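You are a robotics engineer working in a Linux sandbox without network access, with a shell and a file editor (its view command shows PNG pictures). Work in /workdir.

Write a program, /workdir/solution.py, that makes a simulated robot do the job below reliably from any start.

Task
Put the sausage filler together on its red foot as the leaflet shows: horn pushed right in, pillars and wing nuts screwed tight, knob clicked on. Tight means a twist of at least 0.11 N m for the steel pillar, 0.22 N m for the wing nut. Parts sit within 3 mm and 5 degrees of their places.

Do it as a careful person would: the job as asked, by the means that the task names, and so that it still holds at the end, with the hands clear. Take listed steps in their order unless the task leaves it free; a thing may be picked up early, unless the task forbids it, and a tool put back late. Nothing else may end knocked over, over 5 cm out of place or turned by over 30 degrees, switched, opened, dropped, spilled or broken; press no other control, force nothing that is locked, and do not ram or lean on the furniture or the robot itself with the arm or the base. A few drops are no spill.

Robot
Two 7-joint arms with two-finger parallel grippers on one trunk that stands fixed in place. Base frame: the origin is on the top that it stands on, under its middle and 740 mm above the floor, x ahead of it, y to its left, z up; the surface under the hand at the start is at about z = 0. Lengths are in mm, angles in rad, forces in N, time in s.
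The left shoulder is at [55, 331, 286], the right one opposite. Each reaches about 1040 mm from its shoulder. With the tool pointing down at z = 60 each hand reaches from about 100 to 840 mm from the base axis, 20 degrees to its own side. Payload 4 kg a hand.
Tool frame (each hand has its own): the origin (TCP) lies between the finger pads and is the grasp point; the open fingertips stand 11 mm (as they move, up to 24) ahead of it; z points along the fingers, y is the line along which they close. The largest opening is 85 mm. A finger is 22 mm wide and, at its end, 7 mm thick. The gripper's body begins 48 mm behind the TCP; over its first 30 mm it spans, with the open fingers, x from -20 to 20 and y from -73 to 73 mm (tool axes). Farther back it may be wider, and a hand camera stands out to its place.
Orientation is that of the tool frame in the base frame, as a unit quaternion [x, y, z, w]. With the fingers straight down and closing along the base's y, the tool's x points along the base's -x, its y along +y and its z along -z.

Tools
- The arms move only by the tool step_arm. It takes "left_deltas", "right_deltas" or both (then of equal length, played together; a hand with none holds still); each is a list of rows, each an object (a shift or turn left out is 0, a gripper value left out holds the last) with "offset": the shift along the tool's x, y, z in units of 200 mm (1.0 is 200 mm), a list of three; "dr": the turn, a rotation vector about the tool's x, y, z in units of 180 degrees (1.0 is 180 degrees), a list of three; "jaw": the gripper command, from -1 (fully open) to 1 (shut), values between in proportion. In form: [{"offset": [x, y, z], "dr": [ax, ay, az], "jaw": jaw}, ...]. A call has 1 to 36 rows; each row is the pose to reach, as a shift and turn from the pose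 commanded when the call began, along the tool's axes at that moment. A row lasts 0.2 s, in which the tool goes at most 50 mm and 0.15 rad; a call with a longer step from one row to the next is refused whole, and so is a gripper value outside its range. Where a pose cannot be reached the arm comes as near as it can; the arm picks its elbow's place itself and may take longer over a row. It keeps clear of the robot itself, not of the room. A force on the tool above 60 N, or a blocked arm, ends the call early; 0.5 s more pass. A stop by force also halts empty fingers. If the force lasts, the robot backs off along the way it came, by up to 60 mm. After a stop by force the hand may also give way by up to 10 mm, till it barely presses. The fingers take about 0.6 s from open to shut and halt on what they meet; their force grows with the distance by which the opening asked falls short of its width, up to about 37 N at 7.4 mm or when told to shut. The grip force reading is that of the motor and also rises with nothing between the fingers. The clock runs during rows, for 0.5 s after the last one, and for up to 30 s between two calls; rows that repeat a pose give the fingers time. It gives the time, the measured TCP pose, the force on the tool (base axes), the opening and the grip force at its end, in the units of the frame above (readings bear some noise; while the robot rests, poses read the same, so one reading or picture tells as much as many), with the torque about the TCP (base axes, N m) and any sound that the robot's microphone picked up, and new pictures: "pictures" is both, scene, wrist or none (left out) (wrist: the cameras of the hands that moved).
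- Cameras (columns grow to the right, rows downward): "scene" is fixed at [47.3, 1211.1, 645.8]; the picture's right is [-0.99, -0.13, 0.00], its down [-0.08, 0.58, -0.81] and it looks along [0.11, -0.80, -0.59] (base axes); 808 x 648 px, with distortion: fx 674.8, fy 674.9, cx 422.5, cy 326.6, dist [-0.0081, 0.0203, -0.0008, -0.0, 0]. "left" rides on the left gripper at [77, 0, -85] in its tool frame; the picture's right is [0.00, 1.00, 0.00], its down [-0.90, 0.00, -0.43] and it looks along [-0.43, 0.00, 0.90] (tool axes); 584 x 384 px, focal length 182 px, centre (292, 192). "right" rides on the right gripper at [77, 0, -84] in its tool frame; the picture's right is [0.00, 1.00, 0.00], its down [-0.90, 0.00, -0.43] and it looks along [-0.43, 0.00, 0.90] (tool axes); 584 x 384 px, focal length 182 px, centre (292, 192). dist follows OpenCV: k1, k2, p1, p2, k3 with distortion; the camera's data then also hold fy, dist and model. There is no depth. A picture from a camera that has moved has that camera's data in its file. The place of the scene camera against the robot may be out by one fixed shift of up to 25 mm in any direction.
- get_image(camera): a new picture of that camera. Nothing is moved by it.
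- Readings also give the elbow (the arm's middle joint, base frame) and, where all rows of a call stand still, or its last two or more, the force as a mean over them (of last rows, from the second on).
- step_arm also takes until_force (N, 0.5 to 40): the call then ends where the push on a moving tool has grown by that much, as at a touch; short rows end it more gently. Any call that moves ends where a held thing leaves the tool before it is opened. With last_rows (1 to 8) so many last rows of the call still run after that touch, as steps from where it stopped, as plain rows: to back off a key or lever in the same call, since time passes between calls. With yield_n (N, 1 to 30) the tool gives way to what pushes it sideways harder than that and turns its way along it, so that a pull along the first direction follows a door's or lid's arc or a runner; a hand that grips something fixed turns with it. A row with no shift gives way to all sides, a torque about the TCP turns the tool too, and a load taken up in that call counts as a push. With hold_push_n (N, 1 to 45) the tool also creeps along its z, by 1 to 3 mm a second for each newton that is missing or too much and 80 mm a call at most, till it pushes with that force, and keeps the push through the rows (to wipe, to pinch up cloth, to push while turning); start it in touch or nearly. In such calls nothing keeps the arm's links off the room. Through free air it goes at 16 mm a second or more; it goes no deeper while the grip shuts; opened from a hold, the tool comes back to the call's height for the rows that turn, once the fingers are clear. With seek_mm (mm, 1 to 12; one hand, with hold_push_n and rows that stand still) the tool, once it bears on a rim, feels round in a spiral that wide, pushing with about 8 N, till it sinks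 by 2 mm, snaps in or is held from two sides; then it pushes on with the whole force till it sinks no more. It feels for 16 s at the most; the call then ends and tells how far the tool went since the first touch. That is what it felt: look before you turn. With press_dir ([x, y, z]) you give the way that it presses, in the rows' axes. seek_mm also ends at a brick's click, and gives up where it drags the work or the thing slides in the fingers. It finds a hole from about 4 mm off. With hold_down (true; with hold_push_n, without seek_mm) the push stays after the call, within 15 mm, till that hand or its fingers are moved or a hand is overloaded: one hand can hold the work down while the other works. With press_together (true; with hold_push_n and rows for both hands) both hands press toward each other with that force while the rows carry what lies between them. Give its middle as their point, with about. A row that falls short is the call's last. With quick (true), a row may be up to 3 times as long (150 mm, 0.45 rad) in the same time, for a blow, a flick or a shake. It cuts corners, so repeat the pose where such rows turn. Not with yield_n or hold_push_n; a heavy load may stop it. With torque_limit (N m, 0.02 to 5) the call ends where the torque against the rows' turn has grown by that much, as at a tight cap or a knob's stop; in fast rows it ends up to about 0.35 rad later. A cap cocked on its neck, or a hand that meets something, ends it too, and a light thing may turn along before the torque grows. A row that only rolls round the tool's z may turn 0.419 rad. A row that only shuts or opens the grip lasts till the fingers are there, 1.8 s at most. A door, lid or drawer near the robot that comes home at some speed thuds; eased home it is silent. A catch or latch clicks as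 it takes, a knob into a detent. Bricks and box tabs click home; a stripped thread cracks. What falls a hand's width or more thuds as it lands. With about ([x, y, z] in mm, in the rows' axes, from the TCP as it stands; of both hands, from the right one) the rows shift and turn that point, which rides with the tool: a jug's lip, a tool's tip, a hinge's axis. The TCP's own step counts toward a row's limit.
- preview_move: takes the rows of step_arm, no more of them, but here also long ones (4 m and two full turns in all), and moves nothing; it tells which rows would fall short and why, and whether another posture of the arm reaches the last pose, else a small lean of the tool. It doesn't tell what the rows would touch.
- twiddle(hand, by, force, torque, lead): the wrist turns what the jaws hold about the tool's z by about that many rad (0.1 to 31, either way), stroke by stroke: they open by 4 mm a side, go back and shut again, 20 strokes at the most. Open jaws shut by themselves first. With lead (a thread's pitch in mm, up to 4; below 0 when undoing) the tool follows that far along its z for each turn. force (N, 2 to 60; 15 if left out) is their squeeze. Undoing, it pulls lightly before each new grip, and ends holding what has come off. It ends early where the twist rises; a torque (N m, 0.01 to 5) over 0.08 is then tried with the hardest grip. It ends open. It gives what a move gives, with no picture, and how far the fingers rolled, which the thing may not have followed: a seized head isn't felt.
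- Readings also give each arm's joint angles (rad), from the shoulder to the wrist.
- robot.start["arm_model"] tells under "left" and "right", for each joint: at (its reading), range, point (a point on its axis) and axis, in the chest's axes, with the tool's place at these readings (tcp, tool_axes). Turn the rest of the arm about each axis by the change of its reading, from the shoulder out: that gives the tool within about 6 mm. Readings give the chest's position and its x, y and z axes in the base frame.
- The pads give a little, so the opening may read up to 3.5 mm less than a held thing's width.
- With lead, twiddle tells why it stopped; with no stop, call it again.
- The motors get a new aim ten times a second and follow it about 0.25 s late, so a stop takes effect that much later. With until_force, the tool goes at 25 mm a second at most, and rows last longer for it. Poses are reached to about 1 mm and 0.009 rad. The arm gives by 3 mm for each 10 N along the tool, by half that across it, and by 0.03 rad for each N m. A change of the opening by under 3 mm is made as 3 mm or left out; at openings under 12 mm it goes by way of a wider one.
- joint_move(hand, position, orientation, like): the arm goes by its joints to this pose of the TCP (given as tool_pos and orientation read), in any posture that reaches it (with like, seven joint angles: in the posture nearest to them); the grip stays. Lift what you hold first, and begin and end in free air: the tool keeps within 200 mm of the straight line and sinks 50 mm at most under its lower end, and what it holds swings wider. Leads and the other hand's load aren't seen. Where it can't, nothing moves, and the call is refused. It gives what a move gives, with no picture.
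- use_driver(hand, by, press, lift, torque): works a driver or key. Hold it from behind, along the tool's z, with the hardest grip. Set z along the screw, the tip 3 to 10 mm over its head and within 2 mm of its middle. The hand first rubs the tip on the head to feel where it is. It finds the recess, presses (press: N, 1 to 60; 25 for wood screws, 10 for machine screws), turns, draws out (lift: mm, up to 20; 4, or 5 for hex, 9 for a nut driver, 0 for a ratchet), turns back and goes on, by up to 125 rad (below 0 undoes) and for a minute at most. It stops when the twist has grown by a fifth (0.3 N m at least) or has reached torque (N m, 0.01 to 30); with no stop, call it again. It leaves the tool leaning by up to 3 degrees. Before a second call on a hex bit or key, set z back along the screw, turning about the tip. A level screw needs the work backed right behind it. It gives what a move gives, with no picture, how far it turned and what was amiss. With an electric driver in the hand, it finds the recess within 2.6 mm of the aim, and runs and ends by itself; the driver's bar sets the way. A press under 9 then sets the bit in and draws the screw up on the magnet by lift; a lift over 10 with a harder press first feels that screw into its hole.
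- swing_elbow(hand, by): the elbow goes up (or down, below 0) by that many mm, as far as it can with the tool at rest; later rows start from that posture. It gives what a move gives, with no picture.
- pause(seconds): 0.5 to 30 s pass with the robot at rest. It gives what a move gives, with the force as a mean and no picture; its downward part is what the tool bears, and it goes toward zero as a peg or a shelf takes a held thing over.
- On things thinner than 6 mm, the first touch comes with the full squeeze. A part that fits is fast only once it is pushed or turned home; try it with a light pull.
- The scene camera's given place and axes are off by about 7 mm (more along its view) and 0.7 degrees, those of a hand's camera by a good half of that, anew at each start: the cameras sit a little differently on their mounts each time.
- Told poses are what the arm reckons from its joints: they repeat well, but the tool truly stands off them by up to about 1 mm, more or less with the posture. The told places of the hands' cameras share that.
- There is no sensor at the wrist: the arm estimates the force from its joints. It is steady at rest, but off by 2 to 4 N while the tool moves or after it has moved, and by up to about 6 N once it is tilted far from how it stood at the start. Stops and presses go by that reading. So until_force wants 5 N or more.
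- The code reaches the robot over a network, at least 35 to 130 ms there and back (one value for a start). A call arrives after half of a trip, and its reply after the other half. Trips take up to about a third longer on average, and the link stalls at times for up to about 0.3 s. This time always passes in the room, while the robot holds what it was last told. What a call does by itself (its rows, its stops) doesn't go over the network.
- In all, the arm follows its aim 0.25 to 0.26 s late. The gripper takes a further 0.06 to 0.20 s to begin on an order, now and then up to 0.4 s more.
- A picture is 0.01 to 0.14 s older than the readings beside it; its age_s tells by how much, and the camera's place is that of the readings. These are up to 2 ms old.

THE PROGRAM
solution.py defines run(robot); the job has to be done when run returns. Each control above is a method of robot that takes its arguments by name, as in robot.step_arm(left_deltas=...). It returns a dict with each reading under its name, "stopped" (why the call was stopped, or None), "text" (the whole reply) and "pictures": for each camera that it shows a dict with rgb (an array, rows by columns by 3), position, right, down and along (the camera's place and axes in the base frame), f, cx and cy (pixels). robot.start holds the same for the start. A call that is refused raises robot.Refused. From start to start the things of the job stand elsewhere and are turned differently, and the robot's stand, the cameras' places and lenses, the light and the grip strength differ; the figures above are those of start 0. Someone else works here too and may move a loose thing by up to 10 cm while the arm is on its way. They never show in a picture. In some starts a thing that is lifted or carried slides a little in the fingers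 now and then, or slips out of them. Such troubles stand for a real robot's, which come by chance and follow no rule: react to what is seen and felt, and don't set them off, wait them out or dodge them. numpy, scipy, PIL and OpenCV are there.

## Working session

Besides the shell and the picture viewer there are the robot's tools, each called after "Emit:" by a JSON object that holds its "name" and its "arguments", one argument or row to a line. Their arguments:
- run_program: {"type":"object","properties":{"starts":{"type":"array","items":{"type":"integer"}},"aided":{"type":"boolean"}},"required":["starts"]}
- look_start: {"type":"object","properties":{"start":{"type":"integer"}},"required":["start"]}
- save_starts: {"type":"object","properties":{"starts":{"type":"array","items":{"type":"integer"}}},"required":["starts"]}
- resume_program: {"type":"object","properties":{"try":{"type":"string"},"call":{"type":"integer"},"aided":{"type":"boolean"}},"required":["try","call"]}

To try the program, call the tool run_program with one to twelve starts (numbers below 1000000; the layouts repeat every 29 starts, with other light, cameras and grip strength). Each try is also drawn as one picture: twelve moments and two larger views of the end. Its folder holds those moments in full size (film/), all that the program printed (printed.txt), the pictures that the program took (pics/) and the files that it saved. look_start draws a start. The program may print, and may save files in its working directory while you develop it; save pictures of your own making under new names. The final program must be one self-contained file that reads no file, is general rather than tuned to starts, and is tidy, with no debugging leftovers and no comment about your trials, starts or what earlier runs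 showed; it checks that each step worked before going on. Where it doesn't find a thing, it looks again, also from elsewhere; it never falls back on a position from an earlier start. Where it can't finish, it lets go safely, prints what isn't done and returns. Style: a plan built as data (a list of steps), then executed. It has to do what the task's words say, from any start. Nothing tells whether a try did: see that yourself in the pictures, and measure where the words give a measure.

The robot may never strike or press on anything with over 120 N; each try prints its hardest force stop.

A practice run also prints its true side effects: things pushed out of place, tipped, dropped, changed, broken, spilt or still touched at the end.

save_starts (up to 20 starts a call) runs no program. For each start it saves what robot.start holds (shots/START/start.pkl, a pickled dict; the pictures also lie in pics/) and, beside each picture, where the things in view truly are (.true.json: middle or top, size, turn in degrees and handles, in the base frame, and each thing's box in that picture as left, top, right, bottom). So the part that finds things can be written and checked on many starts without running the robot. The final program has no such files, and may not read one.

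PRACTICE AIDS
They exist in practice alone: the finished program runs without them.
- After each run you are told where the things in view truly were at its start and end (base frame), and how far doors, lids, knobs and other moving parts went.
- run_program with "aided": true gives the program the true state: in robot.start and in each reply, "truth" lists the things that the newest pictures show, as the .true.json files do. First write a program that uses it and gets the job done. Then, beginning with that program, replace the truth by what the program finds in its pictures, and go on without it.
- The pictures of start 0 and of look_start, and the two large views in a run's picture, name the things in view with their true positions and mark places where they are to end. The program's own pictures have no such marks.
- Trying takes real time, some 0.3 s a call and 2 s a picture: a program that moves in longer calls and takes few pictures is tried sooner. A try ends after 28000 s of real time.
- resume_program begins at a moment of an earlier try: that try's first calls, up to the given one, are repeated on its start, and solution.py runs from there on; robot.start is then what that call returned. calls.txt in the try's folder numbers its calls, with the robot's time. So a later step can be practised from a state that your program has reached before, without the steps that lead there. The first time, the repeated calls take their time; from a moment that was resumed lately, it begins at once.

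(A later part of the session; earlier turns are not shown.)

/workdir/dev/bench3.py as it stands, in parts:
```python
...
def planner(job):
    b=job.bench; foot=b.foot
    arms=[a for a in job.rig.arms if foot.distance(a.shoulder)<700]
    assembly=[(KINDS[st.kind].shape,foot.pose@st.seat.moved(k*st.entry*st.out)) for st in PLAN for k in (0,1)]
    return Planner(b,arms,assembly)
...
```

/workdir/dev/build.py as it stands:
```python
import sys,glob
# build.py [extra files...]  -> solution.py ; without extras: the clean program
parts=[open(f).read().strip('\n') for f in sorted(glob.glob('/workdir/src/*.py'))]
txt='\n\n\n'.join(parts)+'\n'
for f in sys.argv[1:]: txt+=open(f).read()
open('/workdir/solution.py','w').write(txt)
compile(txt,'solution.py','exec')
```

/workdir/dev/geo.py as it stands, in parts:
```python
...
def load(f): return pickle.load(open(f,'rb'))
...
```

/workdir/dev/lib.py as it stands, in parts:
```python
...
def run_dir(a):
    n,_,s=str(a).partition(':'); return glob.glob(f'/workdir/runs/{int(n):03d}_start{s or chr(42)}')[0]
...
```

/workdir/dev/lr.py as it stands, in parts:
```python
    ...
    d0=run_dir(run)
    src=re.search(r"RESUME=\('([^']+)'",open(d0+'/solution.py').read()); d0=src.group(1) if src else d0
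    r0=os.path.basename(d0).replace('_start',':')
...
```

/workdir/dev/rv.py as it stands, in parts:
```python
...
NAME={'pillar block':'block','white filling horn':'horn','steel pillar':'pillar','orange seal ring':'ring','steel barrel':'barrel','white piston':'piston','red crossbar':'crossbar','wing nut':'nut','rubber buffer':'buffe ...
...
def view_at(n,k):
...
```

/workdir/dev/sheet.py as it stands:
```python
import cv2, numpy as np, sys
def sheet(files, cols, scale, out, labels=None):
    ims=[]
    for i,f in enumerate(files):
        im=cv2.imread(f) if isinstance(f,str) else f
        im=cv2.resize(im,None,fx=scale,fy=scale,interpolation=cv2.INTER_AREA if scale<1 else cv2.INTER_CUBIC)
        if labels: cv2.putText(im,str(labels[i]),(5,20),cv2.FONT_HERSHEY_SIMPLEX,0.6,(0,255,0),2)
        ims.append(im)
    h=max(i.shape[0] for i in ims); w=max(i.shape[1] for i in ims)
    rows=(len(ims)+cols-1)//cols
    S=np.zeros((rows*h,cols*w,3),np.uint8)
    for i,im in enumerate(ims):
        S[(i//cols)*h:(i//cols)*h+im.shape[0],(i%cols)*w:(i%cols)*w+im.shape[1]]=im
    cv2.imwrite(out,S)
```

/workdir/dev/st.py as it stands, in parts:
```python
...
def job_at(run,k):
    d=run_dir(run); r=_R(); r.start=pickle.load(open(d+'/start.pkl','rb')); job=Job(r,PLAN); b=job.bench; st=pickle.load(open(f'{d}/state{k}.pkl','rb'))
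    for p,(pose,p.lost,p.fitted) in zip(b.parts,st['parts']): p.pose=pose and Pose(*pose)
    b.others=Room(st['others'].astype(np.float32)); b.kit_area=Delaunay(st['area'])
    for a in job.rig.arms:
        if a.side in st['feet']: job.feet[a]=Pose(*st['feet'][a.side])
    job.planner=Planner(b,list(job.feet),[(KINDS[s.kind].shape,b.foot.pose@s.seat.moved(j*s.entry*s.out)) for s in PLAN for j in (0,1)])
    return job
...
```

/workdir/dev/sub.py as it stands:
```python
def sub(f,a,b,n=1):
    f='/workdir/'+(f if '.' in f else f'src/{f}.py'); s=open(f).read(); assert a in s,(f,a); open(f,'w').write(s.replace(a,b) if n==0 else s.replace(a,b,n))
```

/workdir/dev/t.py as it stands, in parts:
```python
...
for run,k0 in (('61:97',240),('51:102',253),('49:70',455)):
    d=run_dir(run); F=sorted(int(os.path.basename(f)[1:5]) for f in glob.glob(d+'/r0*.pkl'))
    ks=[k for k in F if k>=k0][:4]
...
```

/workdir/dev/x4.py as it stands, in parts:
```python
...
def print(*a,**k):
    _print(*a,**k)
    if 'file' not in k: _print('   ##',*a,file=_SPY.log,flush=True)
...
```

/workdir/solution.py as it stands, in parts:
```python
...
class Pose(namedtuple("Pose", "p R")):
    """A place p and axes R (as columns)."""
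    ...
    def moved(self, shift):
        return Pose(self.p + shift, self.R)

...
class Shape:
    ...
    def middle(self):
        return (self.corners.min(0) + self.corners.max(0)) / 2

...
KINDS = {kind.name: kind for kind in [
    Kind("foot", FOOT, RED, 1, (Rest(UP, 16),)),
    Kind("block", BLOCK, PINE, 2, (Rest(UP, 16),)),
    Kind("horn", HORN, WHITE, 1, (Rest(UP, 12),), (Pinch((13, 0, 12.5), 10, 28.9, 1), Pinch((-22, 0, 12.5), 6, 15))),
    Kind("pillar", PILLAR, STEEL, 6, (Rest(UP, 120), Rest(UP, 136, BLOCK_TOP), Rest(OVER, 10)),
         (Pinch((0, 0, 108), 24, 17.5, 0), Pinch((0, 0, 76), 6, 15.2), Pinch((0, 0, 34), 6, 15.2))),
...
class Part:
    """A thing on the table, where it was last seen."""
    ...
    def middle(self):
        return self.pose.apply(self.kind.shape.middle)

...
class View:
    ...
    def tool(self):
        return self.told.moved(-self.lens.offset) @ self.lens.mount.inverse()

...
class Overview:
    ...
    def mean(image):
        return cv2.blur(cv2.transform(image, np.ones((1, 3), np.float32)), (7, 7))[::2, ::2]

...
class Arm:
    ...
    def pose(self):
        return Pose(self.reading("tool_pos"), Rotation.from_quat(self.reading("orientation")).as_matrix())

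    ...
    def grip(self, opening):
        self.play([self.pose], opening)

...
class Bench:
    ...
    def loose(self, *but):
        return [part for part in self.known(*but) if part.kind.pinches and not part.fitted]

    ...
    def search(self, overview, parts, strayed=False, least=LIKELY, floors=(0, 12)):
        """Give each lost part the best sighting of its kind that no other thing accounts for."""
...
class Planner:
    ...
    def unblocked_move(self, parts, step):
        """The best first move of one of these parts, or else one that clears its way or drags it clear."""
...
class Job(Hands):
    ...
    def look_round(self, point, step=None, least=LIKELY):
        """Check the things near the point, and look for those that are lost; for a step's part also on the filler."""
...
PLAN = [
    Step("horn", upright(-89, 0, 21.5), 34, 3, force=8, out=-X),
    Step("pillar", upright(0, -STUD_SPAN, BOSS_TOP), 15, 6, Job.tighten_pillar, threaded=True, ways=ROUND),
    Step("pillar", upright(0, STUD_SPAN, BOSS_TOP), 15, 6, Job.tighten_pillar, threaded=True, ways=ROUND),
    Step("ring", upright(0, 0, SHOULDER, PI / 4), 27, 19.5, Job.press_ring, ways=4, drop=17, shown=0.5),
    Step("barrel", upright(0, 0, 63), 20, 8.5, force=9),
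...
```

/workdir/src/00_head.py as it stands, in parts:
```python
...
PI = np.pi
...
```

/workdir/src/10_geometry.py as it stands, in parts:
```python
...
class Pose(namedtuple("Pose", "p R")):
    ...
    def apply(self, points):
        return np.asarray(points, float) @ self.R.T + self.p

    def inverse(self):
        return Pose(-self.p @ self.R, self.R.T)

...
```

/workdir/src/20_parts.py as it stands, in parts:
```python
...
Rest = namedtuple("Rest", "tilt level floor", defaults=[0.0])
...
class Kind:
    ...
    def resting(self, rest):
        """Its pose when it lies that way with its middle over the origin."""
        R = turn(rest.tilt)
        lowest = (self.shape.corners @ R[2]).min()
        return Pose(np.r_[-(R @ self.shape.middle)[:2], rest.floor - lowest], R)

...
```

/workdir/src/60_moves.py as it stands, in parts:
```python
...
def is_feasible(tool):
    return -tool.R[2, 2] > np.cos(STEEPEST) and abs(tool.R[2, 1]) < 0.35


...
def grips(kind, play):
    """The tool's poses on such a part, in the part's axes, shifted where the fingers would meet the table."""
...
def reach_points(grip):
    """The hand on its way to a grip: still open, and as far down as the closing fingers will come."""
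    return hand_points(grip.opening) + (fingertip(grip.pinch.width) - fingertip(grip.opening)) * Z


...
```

```bash
cd /workdir/dev && cat > k7.py <<'E'
from lib import *
import rv,time,re
from st import job_at
def setup(run,k):
    job=job_at(run,k); b=job.bench; d0=run_dir(run)
    st=pickle.load(open(f'{d0}/state{k}.pkl','rb')); b.first_places=[Part(KINDS[n],Pose(*p)) for n,p in st['first']]
    src=re.search(r"RESUME=\('([^']+)'",open(d0+'/solution.py').read()); d0=src.group(1) if src else d0
    r0=os.path.basename(d0).replace('_start',':')
    try: b.survey=[rv.view_at(r0,int(os.path.basename(f)[1:5]))[0] for f in sorted(glob.glob(d0+'/r0*.pkl'))[:32]]
    except Exception as e: print('no survey',e)
    return job
def case(run,k,ims,kind,move=True):
    job=setup(run,k); b=job.bench
    V=[rv.view_at(run,j) for j in ims]; views=[v for v,_ in V]; point=np.mean([v.tool.p for v in views],0)
    if not b.survey: b.survey=views; b.first_places=[]; 
    part=[p for p in b.loose() if p.kind.name==kind][-1]; part.lost=True; part.pose=None
    job.arm=next(iter(job.feet)); job.circle=lambda a,p:views
    if b.survey is views:
        ex=b.examine; b.examine=lambda s,v,st,l:(b.first_places.append(Part(s.part.kind,s.part.pose)),ex(s,v,st,l))[1]
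    t=time.time(); job.look_round(point,None)
    T=[(t['centre'],t['tilt']) for t in V[0][1] if rv.NAME.get(t['name'])==kind]
    print(run,ims[0],'LOST' if part.lost else (part.middle.round(),np.degrees(np.arccos(np.clip(part.pose.R[2,2],-1,1))).round()),T,round(time.time()-t),flush=True)
    if move and not part.lost:
        for _ in range(4):
            m=job.planner.unblocked_move([part],PLAN[k]); print('   ',m.arm.side,m.grip.opening,np.degrees(m.grip.tilt).round(),m.start.p.round(),m.end.p.round(),np.degrees(np.arccos(np.clip(m.end.R[2,2],-1,1))).round(),m.fits,flush=True)
            m.part.pose=m.end if m.grip.opening else m.part.pose.moved(m.end.p-m.start.p)
            if m.fits: break
if sys.argv[1]=='0':
    case('074:321',10,(802,804,806,808),'knob')
    case('063:106',7,(431,433,435,437),'nut')
    case('063:106',7,(455,457,459,461),'nut',0)
else:
    for j in (258,413,435,462,483): case('074:321',8,(j,j+2,j+4,j+6),'nut',j in(258,413))
E
(python3 k7.py 0 > out/k3a.txt 2>&1 & python3 k7.py 1 > out/k3b.txt 2>&1; wait); cat out/k3a.txt out/k3b.txt
```

```text
no survey [Errno 2] No such file or directory: '/workdir/runs/073_start321/r0000.pkl'
074:321 802 (array([ 493., -168.,   19.]), np.float64(67.0)) [([491.0, -168.0, 18.0], 68)] 31
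    right 0 0.0 [ 487. -163.   44.] [ 444. -138.   44.] 0.0 False
    right 54 45.0 [ 462. -152.   13.] [ 440. -250.    0.] 0.0 False
    right 54 0.0 [ 440. -250.    0.] [ 310. -130.  193.] 0.0 True
063:106 431 (array([405.,  82.,   7.]), np.float64(125.0)) [([310.0, -292.0, 178.0], 0), ([405.0, 81.0, 8.0], 125)] 9
    right 50 135.0 [407.  74.  13.] [311.  35.   9.] 90.0 False
    right 50 45.0 [311.  35.   9.] [410.  50.   0.] 0.0 False
    right 16 0.0 [410.  50.   0.] [ 309. -292.  168.] 0.0 True
063:106 455 LOST [([310.0, -292.0, 178.0], 0), ([249.0, -4.0, 8.0], 125)] 11
no survey [Errno 2] No such file or directory: '/workdir/runs/073_start321/r0000.pkl'
074:321 258 (array([ 378., -350.,    9.]), np.float64(90.0)) [([379.0, -351.0, 8.0], 90), ([354.0, 191.0, 11.0], 0)] 57
    left 50 45.0 [ 374. -360.    9.] [ 440. -250.    0.] 0.0 False
    right 16 0.0 [ 440. -250.    0.] [311. -68. 168.] 0.0 True
no survey [Errno 2] No such file or directory: '/workdir/runs/073_start321/r0000.pkl'
074:321 413 (array([ 382., -353.,    7.]), np.float64(125.0)) [([383.0, -352.0, 8.0], 125), ([310.0, -192.0, 184.0], 0)] 50
    right 50 105.0 [ 376. -358.   13.] [ 440. -270.    9.] 90.0 False
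    left 50 30.0 [ 440. -270.    9.] [400.  20.   0.] 0.0 False
    left 16 0.0 [400.  20.   0.] [311. -68. 168.] 0.0 True
no survey [Errno 2] No such file or directory: '/workdir/runs/073_start321/r0000.pkl'
074:321 435 (array([ 377., -349.,    7.]), np.float64(125.0)) [([378.0, -349.0, 8.0], 125), ([310.0, -192.0, 184.0], 0)] 28
no survey [Errno 2] No such file or directory: '/workdir/runs/073_start321/r0000.pkl'
074:321 462 (array([ 378., -363.,    7.]), np.float64(125.0)) [([378.0, -363.0, 8.0], 125), ([310.0, -192.0, 184.0], 0)] 33
no survey [Errno 2] No such file or directory: '/workdir/runs/073_start321/r0000.pkl'
074:321 483 (array([ 366., -364.,    7.]), np.float64(125.0)) [([367.0, -365.0, 8.0], 125), ([310.0, -192.0, 184.0], 0)] 28
```

```bash
cd /workdir && cat > dev/p.py <<'E'
from sub import sub
sub('20_parts','Rest(PI / 2 * X, 10), Rest(2.18 * X, 10), Rest(PI * X, 16)),','Rest(2.18 * X, 10), Rest(PI * X, 16)),')
E
python3 dev/p.py; cd dev; python3 - <<'E'
from lib import *
k=KINDS['nut']; p=k.resting(k.rests[1]); print('edge', [p.apply(np.array([18.8,0,z])).round(1) for z in (8.4,14,20.5)])
def show(t,tag):
    tips=t.apply(np.outer((-11,11),X)+22.6*Z); e=[t.inverse().apply(p.apply(np.array([18.8,0,z])))[[0,2]].round(1).tolist() for z in (8.4,14,20.5)]
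    print(tag,'tcp',t.p.round(1),'tips',tips[:,1:].round(1).tolist(),'edge in tool',e)
for g in grips(k,12):
    t=p@g.tool
    if is_feasible(t) and t.apply(reach_points(g))[:,2].min()>1 and g.tilt<1.4: show(t,f'new {k.pinches.index(g.pinch)} {np.degrees(g.tilt):.0f} flaw {g.flaw:.1f}')
import dataclasses
k9=dataclasses.replace(k,rests=(k.rests[0],Rest(PI/2*X,10),k.rests[2])); p9=k9.resting(k9.rests[1])
for g in grips(k9,12):
    t=p9@g.tool
    if is_feasible(t) and t.apply(reach_points(g))[:,2].min()>1 and g.flaw<0.5 and round(np.degrees(g.tilt)) in (30,45,60,105): show(t,f'old {k.pinches.index(g.pinch)} {np.degrees(g.tilt):.0f} flaw {g.flaw:.1f}')
E
grep -E 'grip on the nut|take nut' -B3 /workdir/runs/074_start321/spy.txt | grep -E "^[0-9]+ .*step_arm|##" | grep -B1 'grip on' | cut -c1-110
sed -i 's/^if sys.argv\[1\]==.0.:/if 0:/; s/^else:/if 0:/' k7.py; cat >> k7.py <<'E'
if sys.argv[1]=='0':
    case('063:106',8,(455,457,459,461),'nut')
    case('067:150',7,(1012,1014,1016,1018),'nut',0)
    case('049:66',8,(1091,1093,1095,1097),'nut',0)
else:
    case('074:321',8,(258,260,262,264),'nut')
E
(python3 k7.py 0 > out/k3a.txt 2>&1 & python3 k7.py 1 > out/k3b.txt 2>&1; wait); cat out/k3a.txt out/k3b.txt
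```

```text
edge [array([18.8,  1.5,  8.4]), array([18.8, -3.1,  5.2]), array([18.8, -8.4,  1.5])]
new 2 75 flaw 3.0 tcp [  0.  -14.3  25.1] tips [[-4.1, 2.1], [10.1, 18.9]] edge in tool [[-2.6, 22.8], [-8.0, 21.4], [-14.3, 19.7]]
new 2 60 flaw 3.3 tcp [  0.  -19.3  21.6] tips [[-3.5, 2.1], [5.9, 22.0]] edge in tool [[-3.2, 24.4], [-8.0, 21.6], [-13.6, 18.4]]
new 3 75 flaw 0.2 tcp [ 0.  -8.7 25.4] tips [[15.7, 19.3], [1.5, 2.4]] edge in tool [[6.4, 18.8], [11.8, 17.3], [18.1, 15.6]]
new 3 75 flaw 0.2 tcp [ 0.  -8.7 25.4] tips [[1.5, 2.4], [15.7, 19.3]] edge in tool [[-6.4, 18.8], [-11.8, 17.3], [-18.1, 15.6]]
new 3 60 flaw 0.2 tcp [  0.  -12.9  22.3] tips [[2.9, 2.7], [12.3, 22.7]] edge in tool [[-6.5, 18.9], [-11.3, 16.1], [-17.0, 12.9]]
old 2 45 flaw 0.2 tcp [  0.  -13.4  25.8] tips [[10.4, 17.6], [-5.2, 2.0]] edge in tool [[1.8, 22.8], [7.3, 21.9], [13.7, 20.7]]
old 2 60 flaw 0.1 tcp [ 0.  -9.6 27.2] tips [[11.2, 13.1], [-7.8, 2.1]] edge in tool [[-0.2, 21.9], [5.4, 22.3], [11.8, 22.9]]
old 2 105 flaw 0.0 tcp [ 0.   1.  26.8] tips [[5.8, 2.2], [-15.5, 7.9]] edge in tool [[-5.3, 17.7], [-1.7, 22.0], [2.5, 26.9]]
old 2 105 flaw 0.0 tcp [ 0.   1.  26.8] tips [[-15.5, 7.9], [5.8, 2.2]] edge in tool [[5.3, 17.7], [1.7, 22.0], [-2.5, 26.9]]
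old 2 60 flaw 0.1 tcp [ 0.  -9.6 27.2] tips [[-7.8, 2.1], [11.2, 13.1]] edge in tool [[0.2, 21.9], [-5.4, 22.3], [-11.8, 22.9]]
old 2 45 flaw 0.2 tcp [  0.  -13.4  25.8] tips [[-5.2, 2.0], [10.4, 17.6]] edge in tool [[-1.8, 22.8], [-7.3, 21.9], [-13.7, 20.7]]
old 2 30 flaw 0.2 tcp [  0.  -15.6  22.9] tips [[-1.5, 2.0], [9.5, 21.1]] edge in tool [[-4.0, 22.0], [-9.0, 19.6], [-14.9, 16.9]]
old 2 30 flaw 0.2 tcp [  0.  -16.9  23.6] tips [[-2.8, 2.8], [8.2, 21.8]] edge in tool [[-4.0, 23.5], [-9.0, 21.1], [-14.9, 18.4]]
old 3 45 flaw 0.1 tcp [ 0.  -8.4 25.8] tips [[15.4, 17.6], [-0.2, 2.0]] edge in tool [[5.3, 19.3], [10.8, 18.3], [17.2, 17.2]]
old 3 60 flaw 0.1 tcp [ 0.  -4.6 27.2] tips [[16.2, 13.1], [-2.8, 2.1]] edge in tool [[4.1, 19.4], [9.7, 19.8], [16.2, 20.4]]
old 3 105 flaw 0.0 tcp [ 0.   6.1 27.1] tips [[10.8, 2.4], [-10.4, 8.1]] edge in tool [[-0.4, 19.2], [3.2, 23.5], [7.4, 28.5]]
old 3 105 flaw 0.0 tcp [ 0.   6.1 27.1] tips [[-10.4, 8.1], [10.8, 2.4]] edge in tool [[0.4, 19.2], [-3.2, 23.5], [-7.4, 28.5]]
old 3 60 flaw 0.1 tcp [ 0.  -4.6 27.2] tips [[-2.8, 2.1], [16.2, 13.1]] edge in tool [[-4.1, 19.4], [-9.7, 19.8], [-16.2, 20.4]]
old 3 45 flaw 0.1 tcp [ 0.  -8.4 25.8] tips [[-0.2, 2.0], [15.4, 17.6]] edge in tool [[-5.3, 19.3], [-10.8, 18.3], [-17.2, 17.2]]
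old 3 30 flaw 0.2 tcp [  0.  -11.9  23.6] tips [[2.2, 2.8], [13.2, 21.8]] edge in tool [[-6.5, 19.2], [-11.5, 16.8], [-17.4, 14.1]]
322 1410.0 step_arm {'left_deltas': 1} p=[386.9, -335.8, 26.1] F=[0.2, 1.8, -1.8] T=[-0.2, 0.05, -0.15] w=0.0 
   ## nut: the grip on the nut reads 0.0 mm
--
346 1494.1 step_arm {'right_deltas': 1} p=[461.7, -357.1, 31.4] F=[-0.5, -3.1, 11.4] T=[0.02, 0.33, 0.28] w=24
   ## nut: the grip on the nut reads 24.1 mm
--
430 1719.3 step_arm {'right_deltas': 1} p=[394.0, -342.9, 27.6] F=[1.2, 1.5, 2.4] T=[0.07, 0.22, 0.13] w=26.0 
   ## nut: the grip on the nut reads 26.0 mm
--
454 1791.9 step_arm {'left_deltas': 1} p=[388.8, -332.6, 25.6] F=[0.6, -0.1, 1.6] T=[0.27, -0.08, -0.3] w=0.0 
   ## nut: the grip on the nut reads 0.0 mm
--
498 1910.5 step_arm {'right_deltas': 1} p=[360.6, -358.8, 46.2] F=[0.2, 1.5, 2.0] T=[-0.09, 0.22, -0.03] w=0.0
   ## nut: the grip on the nut reads 0.0 mm
--
519 1975.8 step_arm {'right_deltas': 1} p=[381.3, -361.4, 27.1] F=[0.3, 2.1, 1.0] T=[-0.01, 0.03, 0.14] w=0.0 
   ## nut: the grip on the nut reads 0.0 mm
--
540 2037.7 step_arm {'right_deltas': 1} p=[370.9, -362.6, 27.3] F=[-0.6, 2.3, 1.5] T=[0.01, -0.11, 0.26] w=0.0
   ## nut: the grip on the nut reads 0.0 mm
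063:106 455 (array([249.,  -3.,   7.]), np.float64(125.0)) [([310.0, -292.0, 178.0], 0), ([249.0, -4.0, 8.0], 125)] 8
    left 0 0.0 [252.  -5.  21.] [209.  20.  21.] 0.0 False
    right 0 0.0 [202.  24.  21.] [246.  -1.  21.] 0.0 False
    left 0 0.0 [252.  -5.  21.] [209.  20.  21.] 0.0 False
    right 0 0.0 [202.  24.  21.] [246.  -1.  21.] 0.0 False
067:150 1012 (array([441., -70.,   9.]), np.float64(94.0)) [([441.0, -72.0, 8.0], 90), ([351.0, 51.0, 11.0], 0)] 36
049:66 1091 (array([205., 511.,   7.]), np.float64(125.0)) [([204.0, 511.0, 8.0], 90), ([242.0, 709.0, 11.0], 0)] 18
no survey [Errno 2] No such file or directory: '/workdir/runs/073_start321/r0000.pkl'
074:321 258 (array([ 378., -350.,    7.]), np.float64(125.0)) [([379.0, -351.0, 8.0], 90), ([354.0, 191.0, 11.0], 0)] 33
    right 0 20.0 [ 380. -347.   21.] [ 405. -304.   21.] 0.0 False
    right 0 0.0 [ 405. -304.   21.] [ 430. -260.   21.] 0.0 False
    right 0 0.0 [ 430. -260.   21.] [ 455. -217.   21.] 0.0 False
    right 0 0.0 [ 455. -217.   21.] [ 430. -260.   21.] 0.0 False
```

```bash
cd /workdir && cat > dev/p.py <<'E'
from sub import sub
sub('20_parts','Rest(2.18 * X, 10), Rest(PI * X, 16)),','Rest(PI / 2 * X, 10), Rest(2.18 * X, 10), Rest(PI * X, 16)),')
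sub('70_job','ATTEMPTS = 12','ATTEMPTS = 16')
E
python3 dev/p.py; cd dev; python3 - <<'E'
s=open('k7.py').read(); s=s[:s.rindex("if sys.argv[1]=='0':")]
open('k7.py','w').write(s+'''if sys.argv[1]=='0':
    case('063:106',8,(455,457,459,461),'nut')
    case('064:112',10,(584,586,588,590),'knob',0)
    case('052:93',10,(693,695,697,699),'knob',0)
    case('067:150',10,(1165,1167,1169,1171),'knob',0)
else:
    case('074:321',3,(11,13,15,17),'ring',0)
    case('061:97',3,(240,242,244,246),'ring',0)
    case('049:70',3,(455,457,459,461),'ring',0)
    case('067:150',9,(1139,1141,1143,1145),'buffer',0)
''')
E
(timeout 200 python3 k7.py 0 > out/k3a.txt 2>&1 & timeout 200 python3 k7.py 1 > out/k3b.txt 2>&1; wait); cat out/k3a.txt out/k3b.txt; cd ..; python3 dev/build.py; awk 'length>120{print FILENAME": "FNR}' solution.py; python3 -m pyflakes solution.py 2>&1 | head; wc -l solution.py
```

```text
063:106 455 (array([249.,  -3.,   7.]), np.float64(125.0)) [([310.0, -292.0, 178.0], 0), ([249.0, -4.0, 8.0], 125)] 10
    right 50 105.0 [256.  -8.  13.] [241.  85.   9.] 90.0 False
    right 50 45.0 [241.  85.   9.] [350.  40.   0.] 0.0 False
    right 16 0.0 [350.  40.   0.] [ 309. -168.  168.] 0.0 True
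064:112 584 (array([ 351., -141.,   20.]), np.float64(176.0)) [([350.0, -141.0, 17.0], 180)] 11
052:93 693 (array([ 367., -114.,   19.]), np.float64(67.0)) [([366.0, -114.0, 18.0], 68)] 7
067:150 1165 (array([ 481., -503.,   16.]), np.float64(180.0)) [([480.0, -504.0, 17.0], 180)] 6
no survey [Errno 2] No such file or directory: '/workdir/runs/073_start321/r0000.pkl'
Traceback (most recent call last):
  File "/workdir/dev/k7.py", line 40, in <module>
    case('074:321',3,(11,13,15,17),'ring',0)
    ~~~~^^^^^^^^^^^^^^^^^^^^^^^^^^^^^^^^^^^^
  File "/workdir/dev/k7.py", line 14, in case
    V=[rv.view_at(run,j) for j in ims]; views=[v for v,_ in V]; point=np.mean([v.tool.p for v in views],0)
       ~~~~~~~~~~^^^^^^^
  File "/workdir/dev/rv.py", line 5, in view_at
    d=run_dir(n); r=reply(n,k); side,p=list(r['pictures'].items())[0]
                    ~~~~~^^^^^
  File "/workdir/dev/lib.py", line 15, in reply
    def reply(n,k): return pickle.load(open(f'{run_dir(n)}/r{k:04d}.pkl','rb'))
                                       ~~~~^^^^^^^^^^^^^^^^^^^^^^^^^^^^^^^^^^^
FileNotFoundError: [Errno 2] No such file or directory: '/workdir/runs/074_start321/r0015.pkl'
python3.13: No module named pyflakes
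1871 solution.py
```

```bash
cd /workdir/dev && grep -E ' get_image ' ../runs/074_start321/spy.txt | head -8 | cut -c1-30; python3 - <<'E'
s=open('k7.py').read(); s=s[:s.rindex("if sys.argv[1]=='0':")]
open('k7.py','w').write(s+'''def ims(run,j): return [int(l.split()[0]) for l in open(run_dir(run)+'/spy.txt') if ' get_image ' in l and int(l.split()[0])>=j][:4]
if sys.argv[1]=='0':
    case('074:321',3,ims('074:321',11),'ring',0)
    case('074:321',3,ims('074:321',53),'ring',0)
    case('067:150',9,ims('067:150',1139),'buffer',0)
else:
    case('061:97',3,ims('061:97',240),'ring',0)
    case('049:70',3,ims('049:70',455),'ring',0)
    case('046:61',1,ims('046:61',164),'pillar',0)
    case('049:66',6,ims('049:66',915),'crossbar',0)
''')
E
(timeout 200 python3 k7.py 0 > out/k3a.txt 2>&1 & timeout 200 python3 k7.py 1 > out/k3b.txt 2>&1; wait); cat out/k3a.txt out/k3b.txt; cd ..; grep -nE 'spy|DROPS|MAXC|truth|pickle' solution.py; python3 -c "import solution; print('ok')"
```

```text
2 None get_image {'camera': 'l
11 None get_image {'camera': '
13 None get_image {'camera': '
16 None get_image {'camera': '
18 None get_image {'camera': '
26 None get_image {'camera': '
30 None get_image {'camera': '
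53 None get_image {'camera': '
no survey [Errno 2] No such file or directory: '/workdir/runs/073_start321/r0000.pkl'
074:321 11 (array([ 271., -215.,   12.]), np.float64(15.0)) [([271.0, -215.0, 12.0], 164)] 2
no survey [Errno 2] No such file or directory: '/workdir/runs/073_start321/r0000.pkl'
074:321 53 (array([267., -62.,  13.]), np.float64(18.0)) [([267.0, -62.0, 13.0], 19)] 23
067:150 1139 (array([ 365., -321.,   14.]), np.float64(38.0)) [([364.0, -322.0, 14.0], 142)] 8
061:97 240 (array([298., 508.,  14.]), np.float64(20.0)) [([298.0, 509.0, 13.0], 162)] 3
049:70 455 (array([488., 134.,  20.]), np.float64(34.0)) [([487.0, 134.0, 20.0], 35)] 2
046:61 164 (array([311., 308., 102.]), np.float64(0.0)) [([445.0, 470.0, 14.0], 86), ([310.0, 308.0, 102.0], 0)] 38
049:66 915 (array([136., 404.,  14.]), np.float64(90.0)) [([135.0, 404.0, 14.0], 90)] 56
ok
```

```bash
cd /workdir && cp solution.py keep/clean_075.py && cp -r src keep/src_075
```

```text
(no output)
```

Emit:
{"name": "run_program", "arguments": {
  "starts": [327,330,333]
}}

```text
start 327: the program ran to its end; ended at 1514 s after 701 calls; force stops 0; side effects: none; picture: runs/075_start327/film.png
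truly, at the start (base frame, mm): orange seal ring middle [185.0, 217.0, 4.0], turned 114.0 degrees; steel barrel middle [298.0, 126.0, 45.0], turned -130.0 degrees; white piston middle [175.0, 122.0, 66.0], turned 133.0 degrees; red crossbar middle [145.0, 405.0, 7.0], turned 97.0 degrees; rubber buffer middle [524.0, 67.0, 7.0], turned -145.0 degrees; white filling horn middle [340.0, 647.0, 13.0], turned -119.0 degrees; steel pillar middle [272.0, 530.0, 88.0], turned -106.0 degrees; steel pillar middle [330.0, 514.0, 88.0], turned -106.0 degrees; wing nut middle [206.0, 609.0, 11.0], turned 125.0 degrees; wing nut middle [241.0, 710.0, 11.0], turned -30.0 degrees; wooden push knob middle [449.0, 155.0, 17.0], turned 152.0 degrees; green resistor block middle [364.0, 4.0, 11.0], turned -87.0 degrees; blue link middle [302.0, 3.0, 8.0], turned -87.0 degrees; blue link middle [357.0, -80.0, 8.0], turned -94.0 degrees; blue link middle [240.0, 5.0, 8.0], turned -94.0 degrees; blue link middle [295.0, -77.0, 8.0], turned -89.0 degrees
truly, at the end (base frame, mm): orange seal ring middle [310.0, 370.0, 59.0], turned -113.0 degrees; steel barrel middle [310.0, 369.0, 108.0], turned 4.0 degrees; white piston middle [311.0, 369.0, 141.0], turned 131.0 degrees; red crossbar middle [310.0, 369.0, 161.0], turned 90.0 degrees; rubber buffer middle [311.0, 369.0, 175.0], turned -100.0 degrees; white filling horn middle [221.0, 370.0, 32.0], turned -90.0 degrees; steel pillar middle [310.0, 432.0, 102.0], turned 74.0 degrees; steel pillar middle [310.0, 308.0, 102.0], turned -90.0 degrees; wing nut middle [310.0, 432.0, 178.0], turned -8.0 degrees; wing nut middle [310.0, 308.0, 178.0], turned 52.0 degrees; wooden push knob middle [311.0, 369.0, 210.0], turned -175.0 degrees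; white back panel middle [332.0, 825.0, 112.0], turned 90.0 degrees; clear front panel middle [372.0, 825.0, 112.0], turned 90.0 degrees; notched end panel middle [412.0, 825.0, 112.0], turned 90.0 degrees; notched end panel middle [452.0, 825.0, 112.0], turned 90.0 degrees; panel rack middle [390.0, 825.0, 21.0], turned 90.0 degrees
horn: done
pillar: done
pillar: done
ring: done
barrel: done
piston: done
crossbar: done
nut: done
nut: the part slipped out of the fingers
nut: done
buffer: done
knob: done

start 330: the program ran to its end; ended at 1704 s after 751 calls; force stops 0; side effects: none; picture: runs/075_start330/film.png
truly, at the start (base frame, mm): orange seal ring middle [166.0, 167.0, 4.0], turned -130.0 degrees; steel barrel middle [122.0, 510.0, 45.0], turned -165.0 degrees; white piston middle [37.0, 212.0, 66.0], turned -18.0 degrees; red crossbar middle [203.0, 449.0, 7.0], turned -95.0 degrees; rubber buffer middle [221.0, 261.0, 7.0], turned 162.0 degrees; white filling horn middle [284.0, 612.0, 13.0], turned -104.0 degrees; steel pillar middle [305.0, 517.0, 88.0], turned -82.0 degrees; steel pillar middle [364.0, 526.0, 88.0], turned -82.0 degrees; wing nut middle [179.0, 643.0, 11.0], turned 51.0 degrees; wing nut middle [348.0, 675.0, 11.0], turned -86.0 degrees; wooden push knob middle [413.0, 222.0, 17.0], turned 146.0 degrees; green resistor block middle [364.0, 4.0, 11.0], turned -87.0 degrees; blue link middle [302.0, 3.0, 8.0], turned -87.0 degrees; blue link middle [357.0, -80.0, 8.0], turned -94.0 degrees; blue link middle [295.0, -77.0, 8.0], turned -89.0 degrees; blue link middle [240.0, 5.0, 8.0], turned -94.0 degrees
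truly, at the end (base frame, mm): orange seal ring middle [310.0, 370.0, 59.0], turned 38.0 degrees; steel barrel middle [309.0, 370.0, 108.0], turned -179.0 degrees; white piston middle [309.0, 370.0, 141.0], turned -33.0 degrees; red crossbar middle [309.0, 370.0, 161.0], turned -90.0 degrees; rubber buffer middle [309.0, 370.0, 175.0], turned 109.0 degrees; white filling horn middle [220.0, 370.0, 32.0], turned -90.0 degrees; steel pillar middle [310.0, 308.0, 102.0], turned -166.0 degrees; steel pillar middle [310.0, 432.0, 102.0], turned 0.0 degrees; wing nut middle [310.0, 432.0, 178.0], turned 51.0 degrees; wing nut middle [310.0, 308.0, 178.0], turned 52.0 degrees; wooden push knob middle [309.0, 370.0, 210.0], turned 161.0 degrees; white back panel middle [332.0, 825.0, 112.0], turned 90.0 degrees; clear front panel middle [372.0, 825.0, 112.0], turned 90.0 degrees; notched end panel middle [412.0, 825.0, 112.0], turned 90.0 degrees; notched end panel middle [452.0, 825.0, 112.0], turned 90.0 degrees; panel rack middle [390.0, 825.0, 21.0], turned 90.0 degrees
horn: done
pillar: the pillar does not show in the fingers
pillar: done
pillar: done
ring: the part slipped out of the fingers
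ring: done
barrel: done
piston: done
crossbar: done
nut: done
nut: done
buffer: the buffer is not where it was
buffer: done
knob: the part slipped out of the fingers
knob: done

start 333: the program ran to its end; ended at 1434 s after 672 calls; force stops 0; side effects: none; picture: runs/075_start333/film.png
truly, at the start (base frame, mm): orange seal ring middle [181.0, -77.0, 4.0], turned 140.0 degrees; steel barrel middle [395.0, -81.0, 45.0], turned -117.0 degrees; white piston middle [240.0, -285.0, 66.0], turned 58.0 degrees; red crossbar middle [93.0, 178.0, 7.0], turned 124.0 degrees; rubber buffer middle [414.0, -318.0, 7.0], turned 35.0 degrees; white filling horn middle [393.0, -4.0, 13.0], turned -92.0 degrees; steel pillar middle [175.0, 35.0, 88.0], turned -94.0 degrees; steel pillar middle [234.0, 30.0, 88.0], turned -94.0 degrees; wing nut middle [304.0, 193.0, 11.0], turned 146.0 degrees; wing nut middle [515.0, 129.0, 11.0], turned 168.0 degrees; wooden push knob middle [314.0, -395.0, 17.0], turned -68.0 degrees; sausage filler leaflet middle [570.0, -143.0, 133.0], turned -92.0 degrees; green resistor block middle [364.0, -496.0, 11.0], turned -87.0 degrees; blue link middle [302.0, -497.0, 8.0], turned -87.0 degrees; blue link middle [357.0, -580.0, 8.0], turned -94.0 degrees; blue link middle [295.0, -577.0, 8.0], turned -89.0 degrees
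truly, at the end (base frame, mm): orange seal ring middle [310.0, -130.0, 59.0], turned -175.0 degrees; steel barrel middle [310.0, -130.0, 108.0], turned 48.0 degrees; white piston middle [310.0, -130.0, 141.0], turned 57.0 degrees; red crossbar middle [310.0, -131.0, 161.0], turned 90.0 degrees; rubber buffer middle [310.0, -130.0, 175.0], turned 50.0 degrees; white filling horn middle [220.0, -130.0, 32.0], turned -90.0 degrees; steel pillar middle [310.0, -68.0, 102.0], turned 46.0 degrees; steel pillar middle [310.0, -192.0, 102.0], turned 45.0 degrees; wing nut middle [310.0, -68.0, 178.0], turned -93.0 degrees; wing nut middle [310.0, -192.0, 178.0], turned -123.0 degrees; wooden push knob middle [310.0, -130.0, 210.0], turned 53.0 degrees; biltong box leaflet middle [202.0, 715.0, 133.0], turned 90.0 degrees; circuit leaflet middle [568.0, -780.0, 133.0], turned -90.0 degrees
horn: done
pillar: done
pillar: done
ring: done
barrel: done
piston: done
crossbar: done
nut: done
nut: done
buffer: done
knob: done
```

View /workdir/runs/075_start330/film.png

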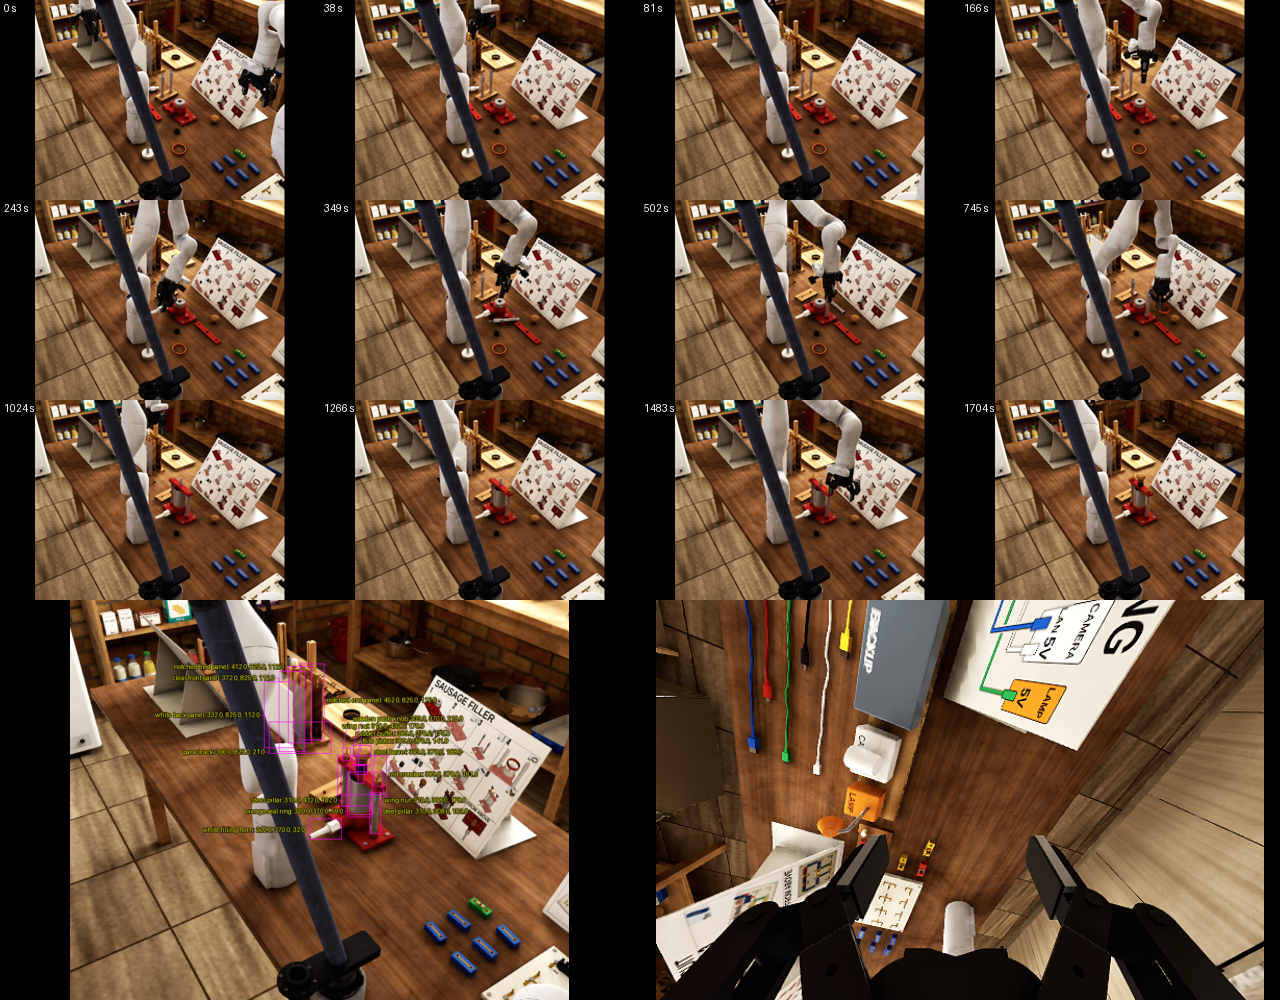

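```bash
cd /workdir; ls runs/075_start330; cat dev/pl.py; sed -n 1,5p runs/075_start330/calls.txt | cut -c1-200; for s in 327 330 333; do echo $s; grep -cE 'twiddle' runs/075_start$s/calls.txt; grep -E 'twiddle' runs/075_start$s/calls.txt | cut -c1-120; done; python3 dev/pl.py 075:330 40 75
```

```text
calls.txt
film
film.png
pics
printed.txt
solution.py
import sys,glob,json,os
n,s=sys.argv[1].split(':'); d=glob.glob(f'/workdir/runs/{int(n):03d}_start{s}')[0]
a,b=int(sys.argv[2]),int(sys.argv[3])
for f in sorted(glob.glob(d+'/pics/*.json'),key=lambda f:int(os.path.basename(f).split('_')[0])):
    k=int(os.path.basename(f).split('_')[0])
    if a<=k<=b:
        p=json.load(open(f)); print(os.path.basename(f)[:-5],[round(x) for x in p['position']],end=' | ')
1 0.8 s step_arm
2 5.0 s joint_move
3 9.1 s joint_move
4 10.0 s step_arm
5 15.0 s joint_move
327
6
175 430.3 s twiddle
176 453.9 s twiddle
177 465.1 s twiddle
243 619.2 s twiddle
244 639.8 s twiddle
245 651.3 s twiddle
330
5
204 502.5 s twiddle
205 513.6 s twiddle
253 672.4 s twiddle
254 696.1 s twiddle
255 707.2 s twiddle
333
4
178 427.6 s twiddle
179 438.7 s twiddle
213 568.8 s twiddle
214 579.9 s twiddle
041_left [286, 655, 392] | 043_left [335, 710, 384] | 045_left [286, 764, 373] | 051_right [336, 106, 414] | 053_right [285, 46, 413] | 055_right [336, -14, 414] | 057_right [284, -74, 414] | 059_right [336, -134, 414] | 062_right [285, -194, 414] | 064_right [335, -253, 414] | 066_right [287, -314, 414] | 069_right [336, -373, 413] | 071_right [284, -433, 414] | 073_right [336, -493, 414] | 
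```

```bash
cd /workdir && python3 dev/pl.py 075:330 110 215; echo; sed -n 140,205p runs/075_start330/calls.txt | tr '\n' ';'; ls runs/075_start330/film; cat src/65_airway.py; cat dev/cr.py
```

```text
118_left [329, 108, 80] | 128_left [403, 583, 242] | 132_left [403, 583, 121] | 144_left [310, 372, 112] | 153_left [347, 371, 127] | 157_left [438, 537, 274] | 161_left [439, 538, 253] | 173_left [290, 383, 255] | 179_left [273, 255, 282] | 182_left [378, 247, 302] | 184_left [387, 357, 281] | 188_left [283, 368, 303] | 191_left [344, 266, 260] | 195_left [343, 266, 144] | 205_left [410, 305, 106] | 213_left [229, 507, 273] | 
140 275.7 s step_arm;141 276.6 s step_arm;142 283.8 s joint_move;143 285.4 s step_arm;144 286.7 s step_arm;145 287.5 s step_arm;146 287.6 s get_image;147 289.8 s step_arm;148 290.7 s step_arm;149 292.1 s step_arm;150 305.1 s joint_move;151 305.2 s get_image;152 306.1 s step_arm;153 311.2 s joint_move;154 311.3 s get_image;155 316.8 s joint_move;156 316.9 s get_image;157 317.9 s step_arm;158 323.0 s joint_move;159 323.2 s get_image;160 349.2 s joint_move;161 349.3 s get_image;162 350.2 s step_arm;163 355.4 s step_arm;164 356.2 s step_arm;165 356.4 s get_image;166 358.8 s step_arm;167 359.6 s step_arm;168 360.9 s step_arm;169 364.2 s step_arm;170 365.0 s step_arm;171 368.3 s joint_move;172 371.6 s step_arm;173 372.6 s step_arm;174 372.7 s get_image;175 375.9 s step_arm;176 376.9 s step_arm;177 380.9 s step_arm;178 382.1 s step_arm;179 394.7 s joint_move;180 396.7 s joint_move;181 396.8 s get_image;182 398.4 s step_arm;183 399.9 s step_arm;184 400.7 s step_arm;185 400.8 s get_image;186 403.5 s step_arm;187 404.4 s step_arm;188 405.6 s step_arm;189 408.9 s step_arm;190 409.7 s step_arm;191 412.8 s joint_move;192 416.4 s step_arm;193 417.6 s step_arm;194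 418.4 s step_arm;195 418.6 s get_image;196 419.6 s step_arm;197 420.4 s step_arm;198 421.3 s step_arm;199 423.4 s step_arm;200 428.6 s step_arm;201 430.3 s step_arm;202 432.3 s step_arm;203 433.2 s step_arm;204 502.5 s twiddle;205 513.6 s twiddle;00_0s.png
01_38s.png
02_81s.png
03_166s.png
04_243s.png
05_349s.png
06_502s.png
07_745s.png
08_1024s.png
09_1266s.png
10_1483s.png
11_1704s.png
# ------------------------------------------------------------------ carrying low

OVER_TABLE = 25.0
MESH, MESH_ANGLE = 12.0, 0.03
CLOSE, ROOMY = 13, 26


class Airway:
    """A mesh of places round an arm's shoulder, for finding the way on which a held part stays lowest."""

    def __init__(self, arm, points, start, goal):
        self.arm, self.points, self.start, self.goal = arm, points, start, goal
        (first, _), (azimuth, radius) = self.polar(start), self.polar(goal)
        steps = (np.sort([first - azimuth, 0]) + (-0.5, 0.5)) // MESH_ANGLE
        self.azimuths, self.radii = azimuth + MESH_ANGLE * np.arange(*steps), np.arange(radius % MESH + 60, 860, MESH)
        self.nodes = np.array([*product(self.azimuths, self.radii)])
        self.places = np.array([arm.shoulder[:2] + radius * heading(azimuth)[:2] for azimuth, radius in self.nodes])
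        self.links = KDTree(self.nodes / (MESH_ANGLE, MESH)).query_pairs(1.5, output_type="ndarray").T

    def polar(self, pose):
        way = pose.p - self.arm.shoulder
        return bearing(way), length(way[:2])

    def swung(self, pose, azimuth, radius):
        """The pose carried round the shoulder and out from it."""
        place = self.arm.shoulder + radius * heading(azimuth)
        return Pose(place, turn((azimuth - self.polar(pose)[0]) * Z) @ pose.R).at_height(pose.p[2])

    def levels(self, pose, room, margin):
        """For each node, how high the tool has to be there."""
        offsets = self.points @ self.swung(pose, 0, 0).R.T
        offsets = offsets[np.argsort(offsets[:, 2])]
        offsets = offsets[np.unique(offsets[:, :2] // 6, axis=0, return_index=True)[1]]
        spokes = [(offsets[:, None] + np.outer(self.radii, X)) @ turn(azimuth * Z).T + self.arm.shoulder
                  for azimuth in self.azimuths]
        floors = np.maximum(room.grown(margin) + 15, OVER_TABLE)
        return np.concatenate([(floors[Room.cells(spoke)] - offsets[:, 2]).max(1) for spoke in spokes])

    def risks(self, pose, room, area):
        """For each node, how much it counts against a way: the height of a fall, foreign ground, the arm's limits."""
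        arm, lowest = self.arm, (self.points @ pose.R[2]).min()
        spoke = [self.swung(pose, 0, radius).at_height(OVER_TABLE - lowest) for radius in self.radii]
        swings = np.add.outer(-arm.outward * self.azimuths, [arm.joints(place)[0] for place in spoke])
        slack = np.minimum([arm.slack(place) for place in spoke], JOINTS_HIGH[0] - swings)
        strain = 5000 * np.maximum(0.1 - slack, 0).ravel()
        return self.levels(pose, room, ROOMY) + lowest + 30 + 100 * (area.find_simplex(self.places) < 0) + strain

    def ways_from(self, pose, levels, risks):
        """The cost of the best way from the pose to each node, and a function that gives the poses along one."""
        a, b = self.links
        costs = (length(self.places[a] - self.places[b]) + abs(levels[a] - levels[b])) * (risks[a] + risks[b])
        totals, previous = dijkstra(csr_array((costs, (a, b)), shape=2 * levels.shape), directed=False,
                                    indices=length(self.places - pose.p[:2]).argmin(), return_predecessors=True)

        def poses_back_from(node):
            path = [node]
            while previous[path[-1]] >= 0:
                path.append(previous[path[-1]])
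            stops = [self.swung(pose, *self.nodes[node]) for node in path[:-1:2]] + [pose]
            heights = [min(levels[path[k:k + 3]].max(), HIGH + 20) for k in range(0, len(path), 2)]
            return [end.at_height(height) for ends, height in zip(pairwise(stops + [pose]), heights) for end in ends]
        return totals, poses_back_from

    def lowest(self, bench, part):
        """The way as two stretches of poses, between which the tool turns on the spot; it shuns foreign things."""
        room = Room(np.maximum(bench.room(part).heights, bench.others.grown(10)))
        crowded, area = room.with_things(bench.posts), bench.kit_area
        (outward, first), (onward, second) = [
            self.ways_from(pose, self.levels(pose, room, CLOSE), self.risks(pose, crowded, area))
            for pose in (self.start, self.goal)]
        turning = np.max([self.risks(pose, crowded, area) for pose in self.arm.way(self.start, self.goal, 8)], axis=0)
        node = np.argmin(outward + onward + 600 * turning)
        return first(node)[::-1], second(node)
"""Job state from a clean run's pictures: clean_job(run); as a script: cr.py RUN:START writes dev/clean/RUN_startN"""
from lib import *
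import time
MOUNT=Pose(np.array([76.9,0,-84.5]),turn(np.array([-349.1,-349.1,1542.7])/1000))
class _R:
    Refused=KeyError
def pics(run):
    F=[f for f in glob.glob(run_dir(run)+'/pics/*_[lr]*.png')]; k=lambda f:int(os.path.basename(f).split('_')[0])
    return {k(f):f for f in sorted(F,key=k) if k(f)}
def picture(f):
    p=json.load(open(f[:-3]+'json')); p['rgb']=cv2.imread(f)[...,::-1].copy(); return p
def side_of(f): return 'right' if 'right' in os.path.basename(f) else 'left'
def view(job,run,k,w=85):
    f=pics(run)[k]; p=picture(f); cam=Pose(np.array(p['position'],float),Rotation.from_matrix(np.c_[p['right'],p['down'],p['along']]).as_matrix())
    return View(p,job.rig.arms[side_of(f)=='right'].lens,cam@MOUNT.inverse(),w)
def out_dir(run): return '/workdir/dev/clean/'+os.path.basename(run_dir(run))
def new_job():
    r=_R(); r.start=pickle.load(open('/workdir/runs/066_start144/start.pkl','rb')); return Job(r,PLAN)
def make(run,arm_y=None):
    job=new_job(); P=list(pics(run)); queue=list(P)
    job.park=lambda:None
    job.sweep=lambda arm,shift:[view(job,run,queue.pop(0)) for _ in range(16)]
    job.circle=lambda arm,point:[view(job,run,queue.pop(0)) for _ in range(4)]
    job.get_bearings(); b=job.bench; d=out_dir(run); os.makedirs(d,exist_ok=True)
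    for i,k in enumerate(P[:32]): f=pics(run)[k]; pickle.dump({'pictures':{side_of(f):picture(f)}},open(f'{d}/r{i:04d}.pkl','wb'))
    pickle.dump(job.rig.readings,open(d+'/start.pkl','wb'))
    for k in range(12):
        st=dict(parts=[(p.pose and tuple(p.pose),p.lost,p.fitted) for p in b.parts],others=b.others.heights.astype(np.float16),first=[(p.kind.name,tuple(p.pose)) for p in b.first_places],area=b.kit_area.points,
            lens=[(a.lens.error,[(tuple(t),tuple(c)) for t,c in a.lens.sightings[-4:]]) for a in job.rig.arms],feet={a.side:tuple(p) for a,p in job.feet.items()},arm='left')
        pickle.dump(st,open(f'{d}/state{k}.pkl','wb'))
        if k<11: p=b.parts[2+k]; p.pose,p.fitted=b.foot.pose@PLAN[k].seat,True
def clean_job(run,k):
    d=out_dir(run); job=new_job(); b=job.bench; st=pickle.load(open(f'{d}/state{k}.pkl','rb'))
    for p,(pose,p.lost,p.fitted) in zip(b.parts,st['parts']): p.pose=pose and Pose(*pose)
    b.others=Room(st['others'].astype(np.float32)); b.kit_area=Delaunay(st['area'])
    for a,(e,s) in zip(job.rig.arms,st['lens']):
        a.lens.error=e
        if a.side in st['feet']: job.feet[a]=Pose(*st['feet'][a.side])
    b.first_places=[Part(KINDS[n],Pose(*p)) for n,p in st['first']]
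    b.survey=[view(job,run,k) for k in list(pics(run))[:32]]
    job.planner=Planner(b,list(job.feet),[(KINDS[s.kind].shape,b.foot.pose@s.seat.moved(j*s.entry*s.out)) for s in PLAN for j in (0,1)])
    return job
if __name__=='__main__':
    for run in sys.argv[1:]: t=time.time(); make(run); j=clean_job(run,0); print(run,[(p.kind.name,p.middle.round()) for p in j.bench.known()],time.time()-t)
```

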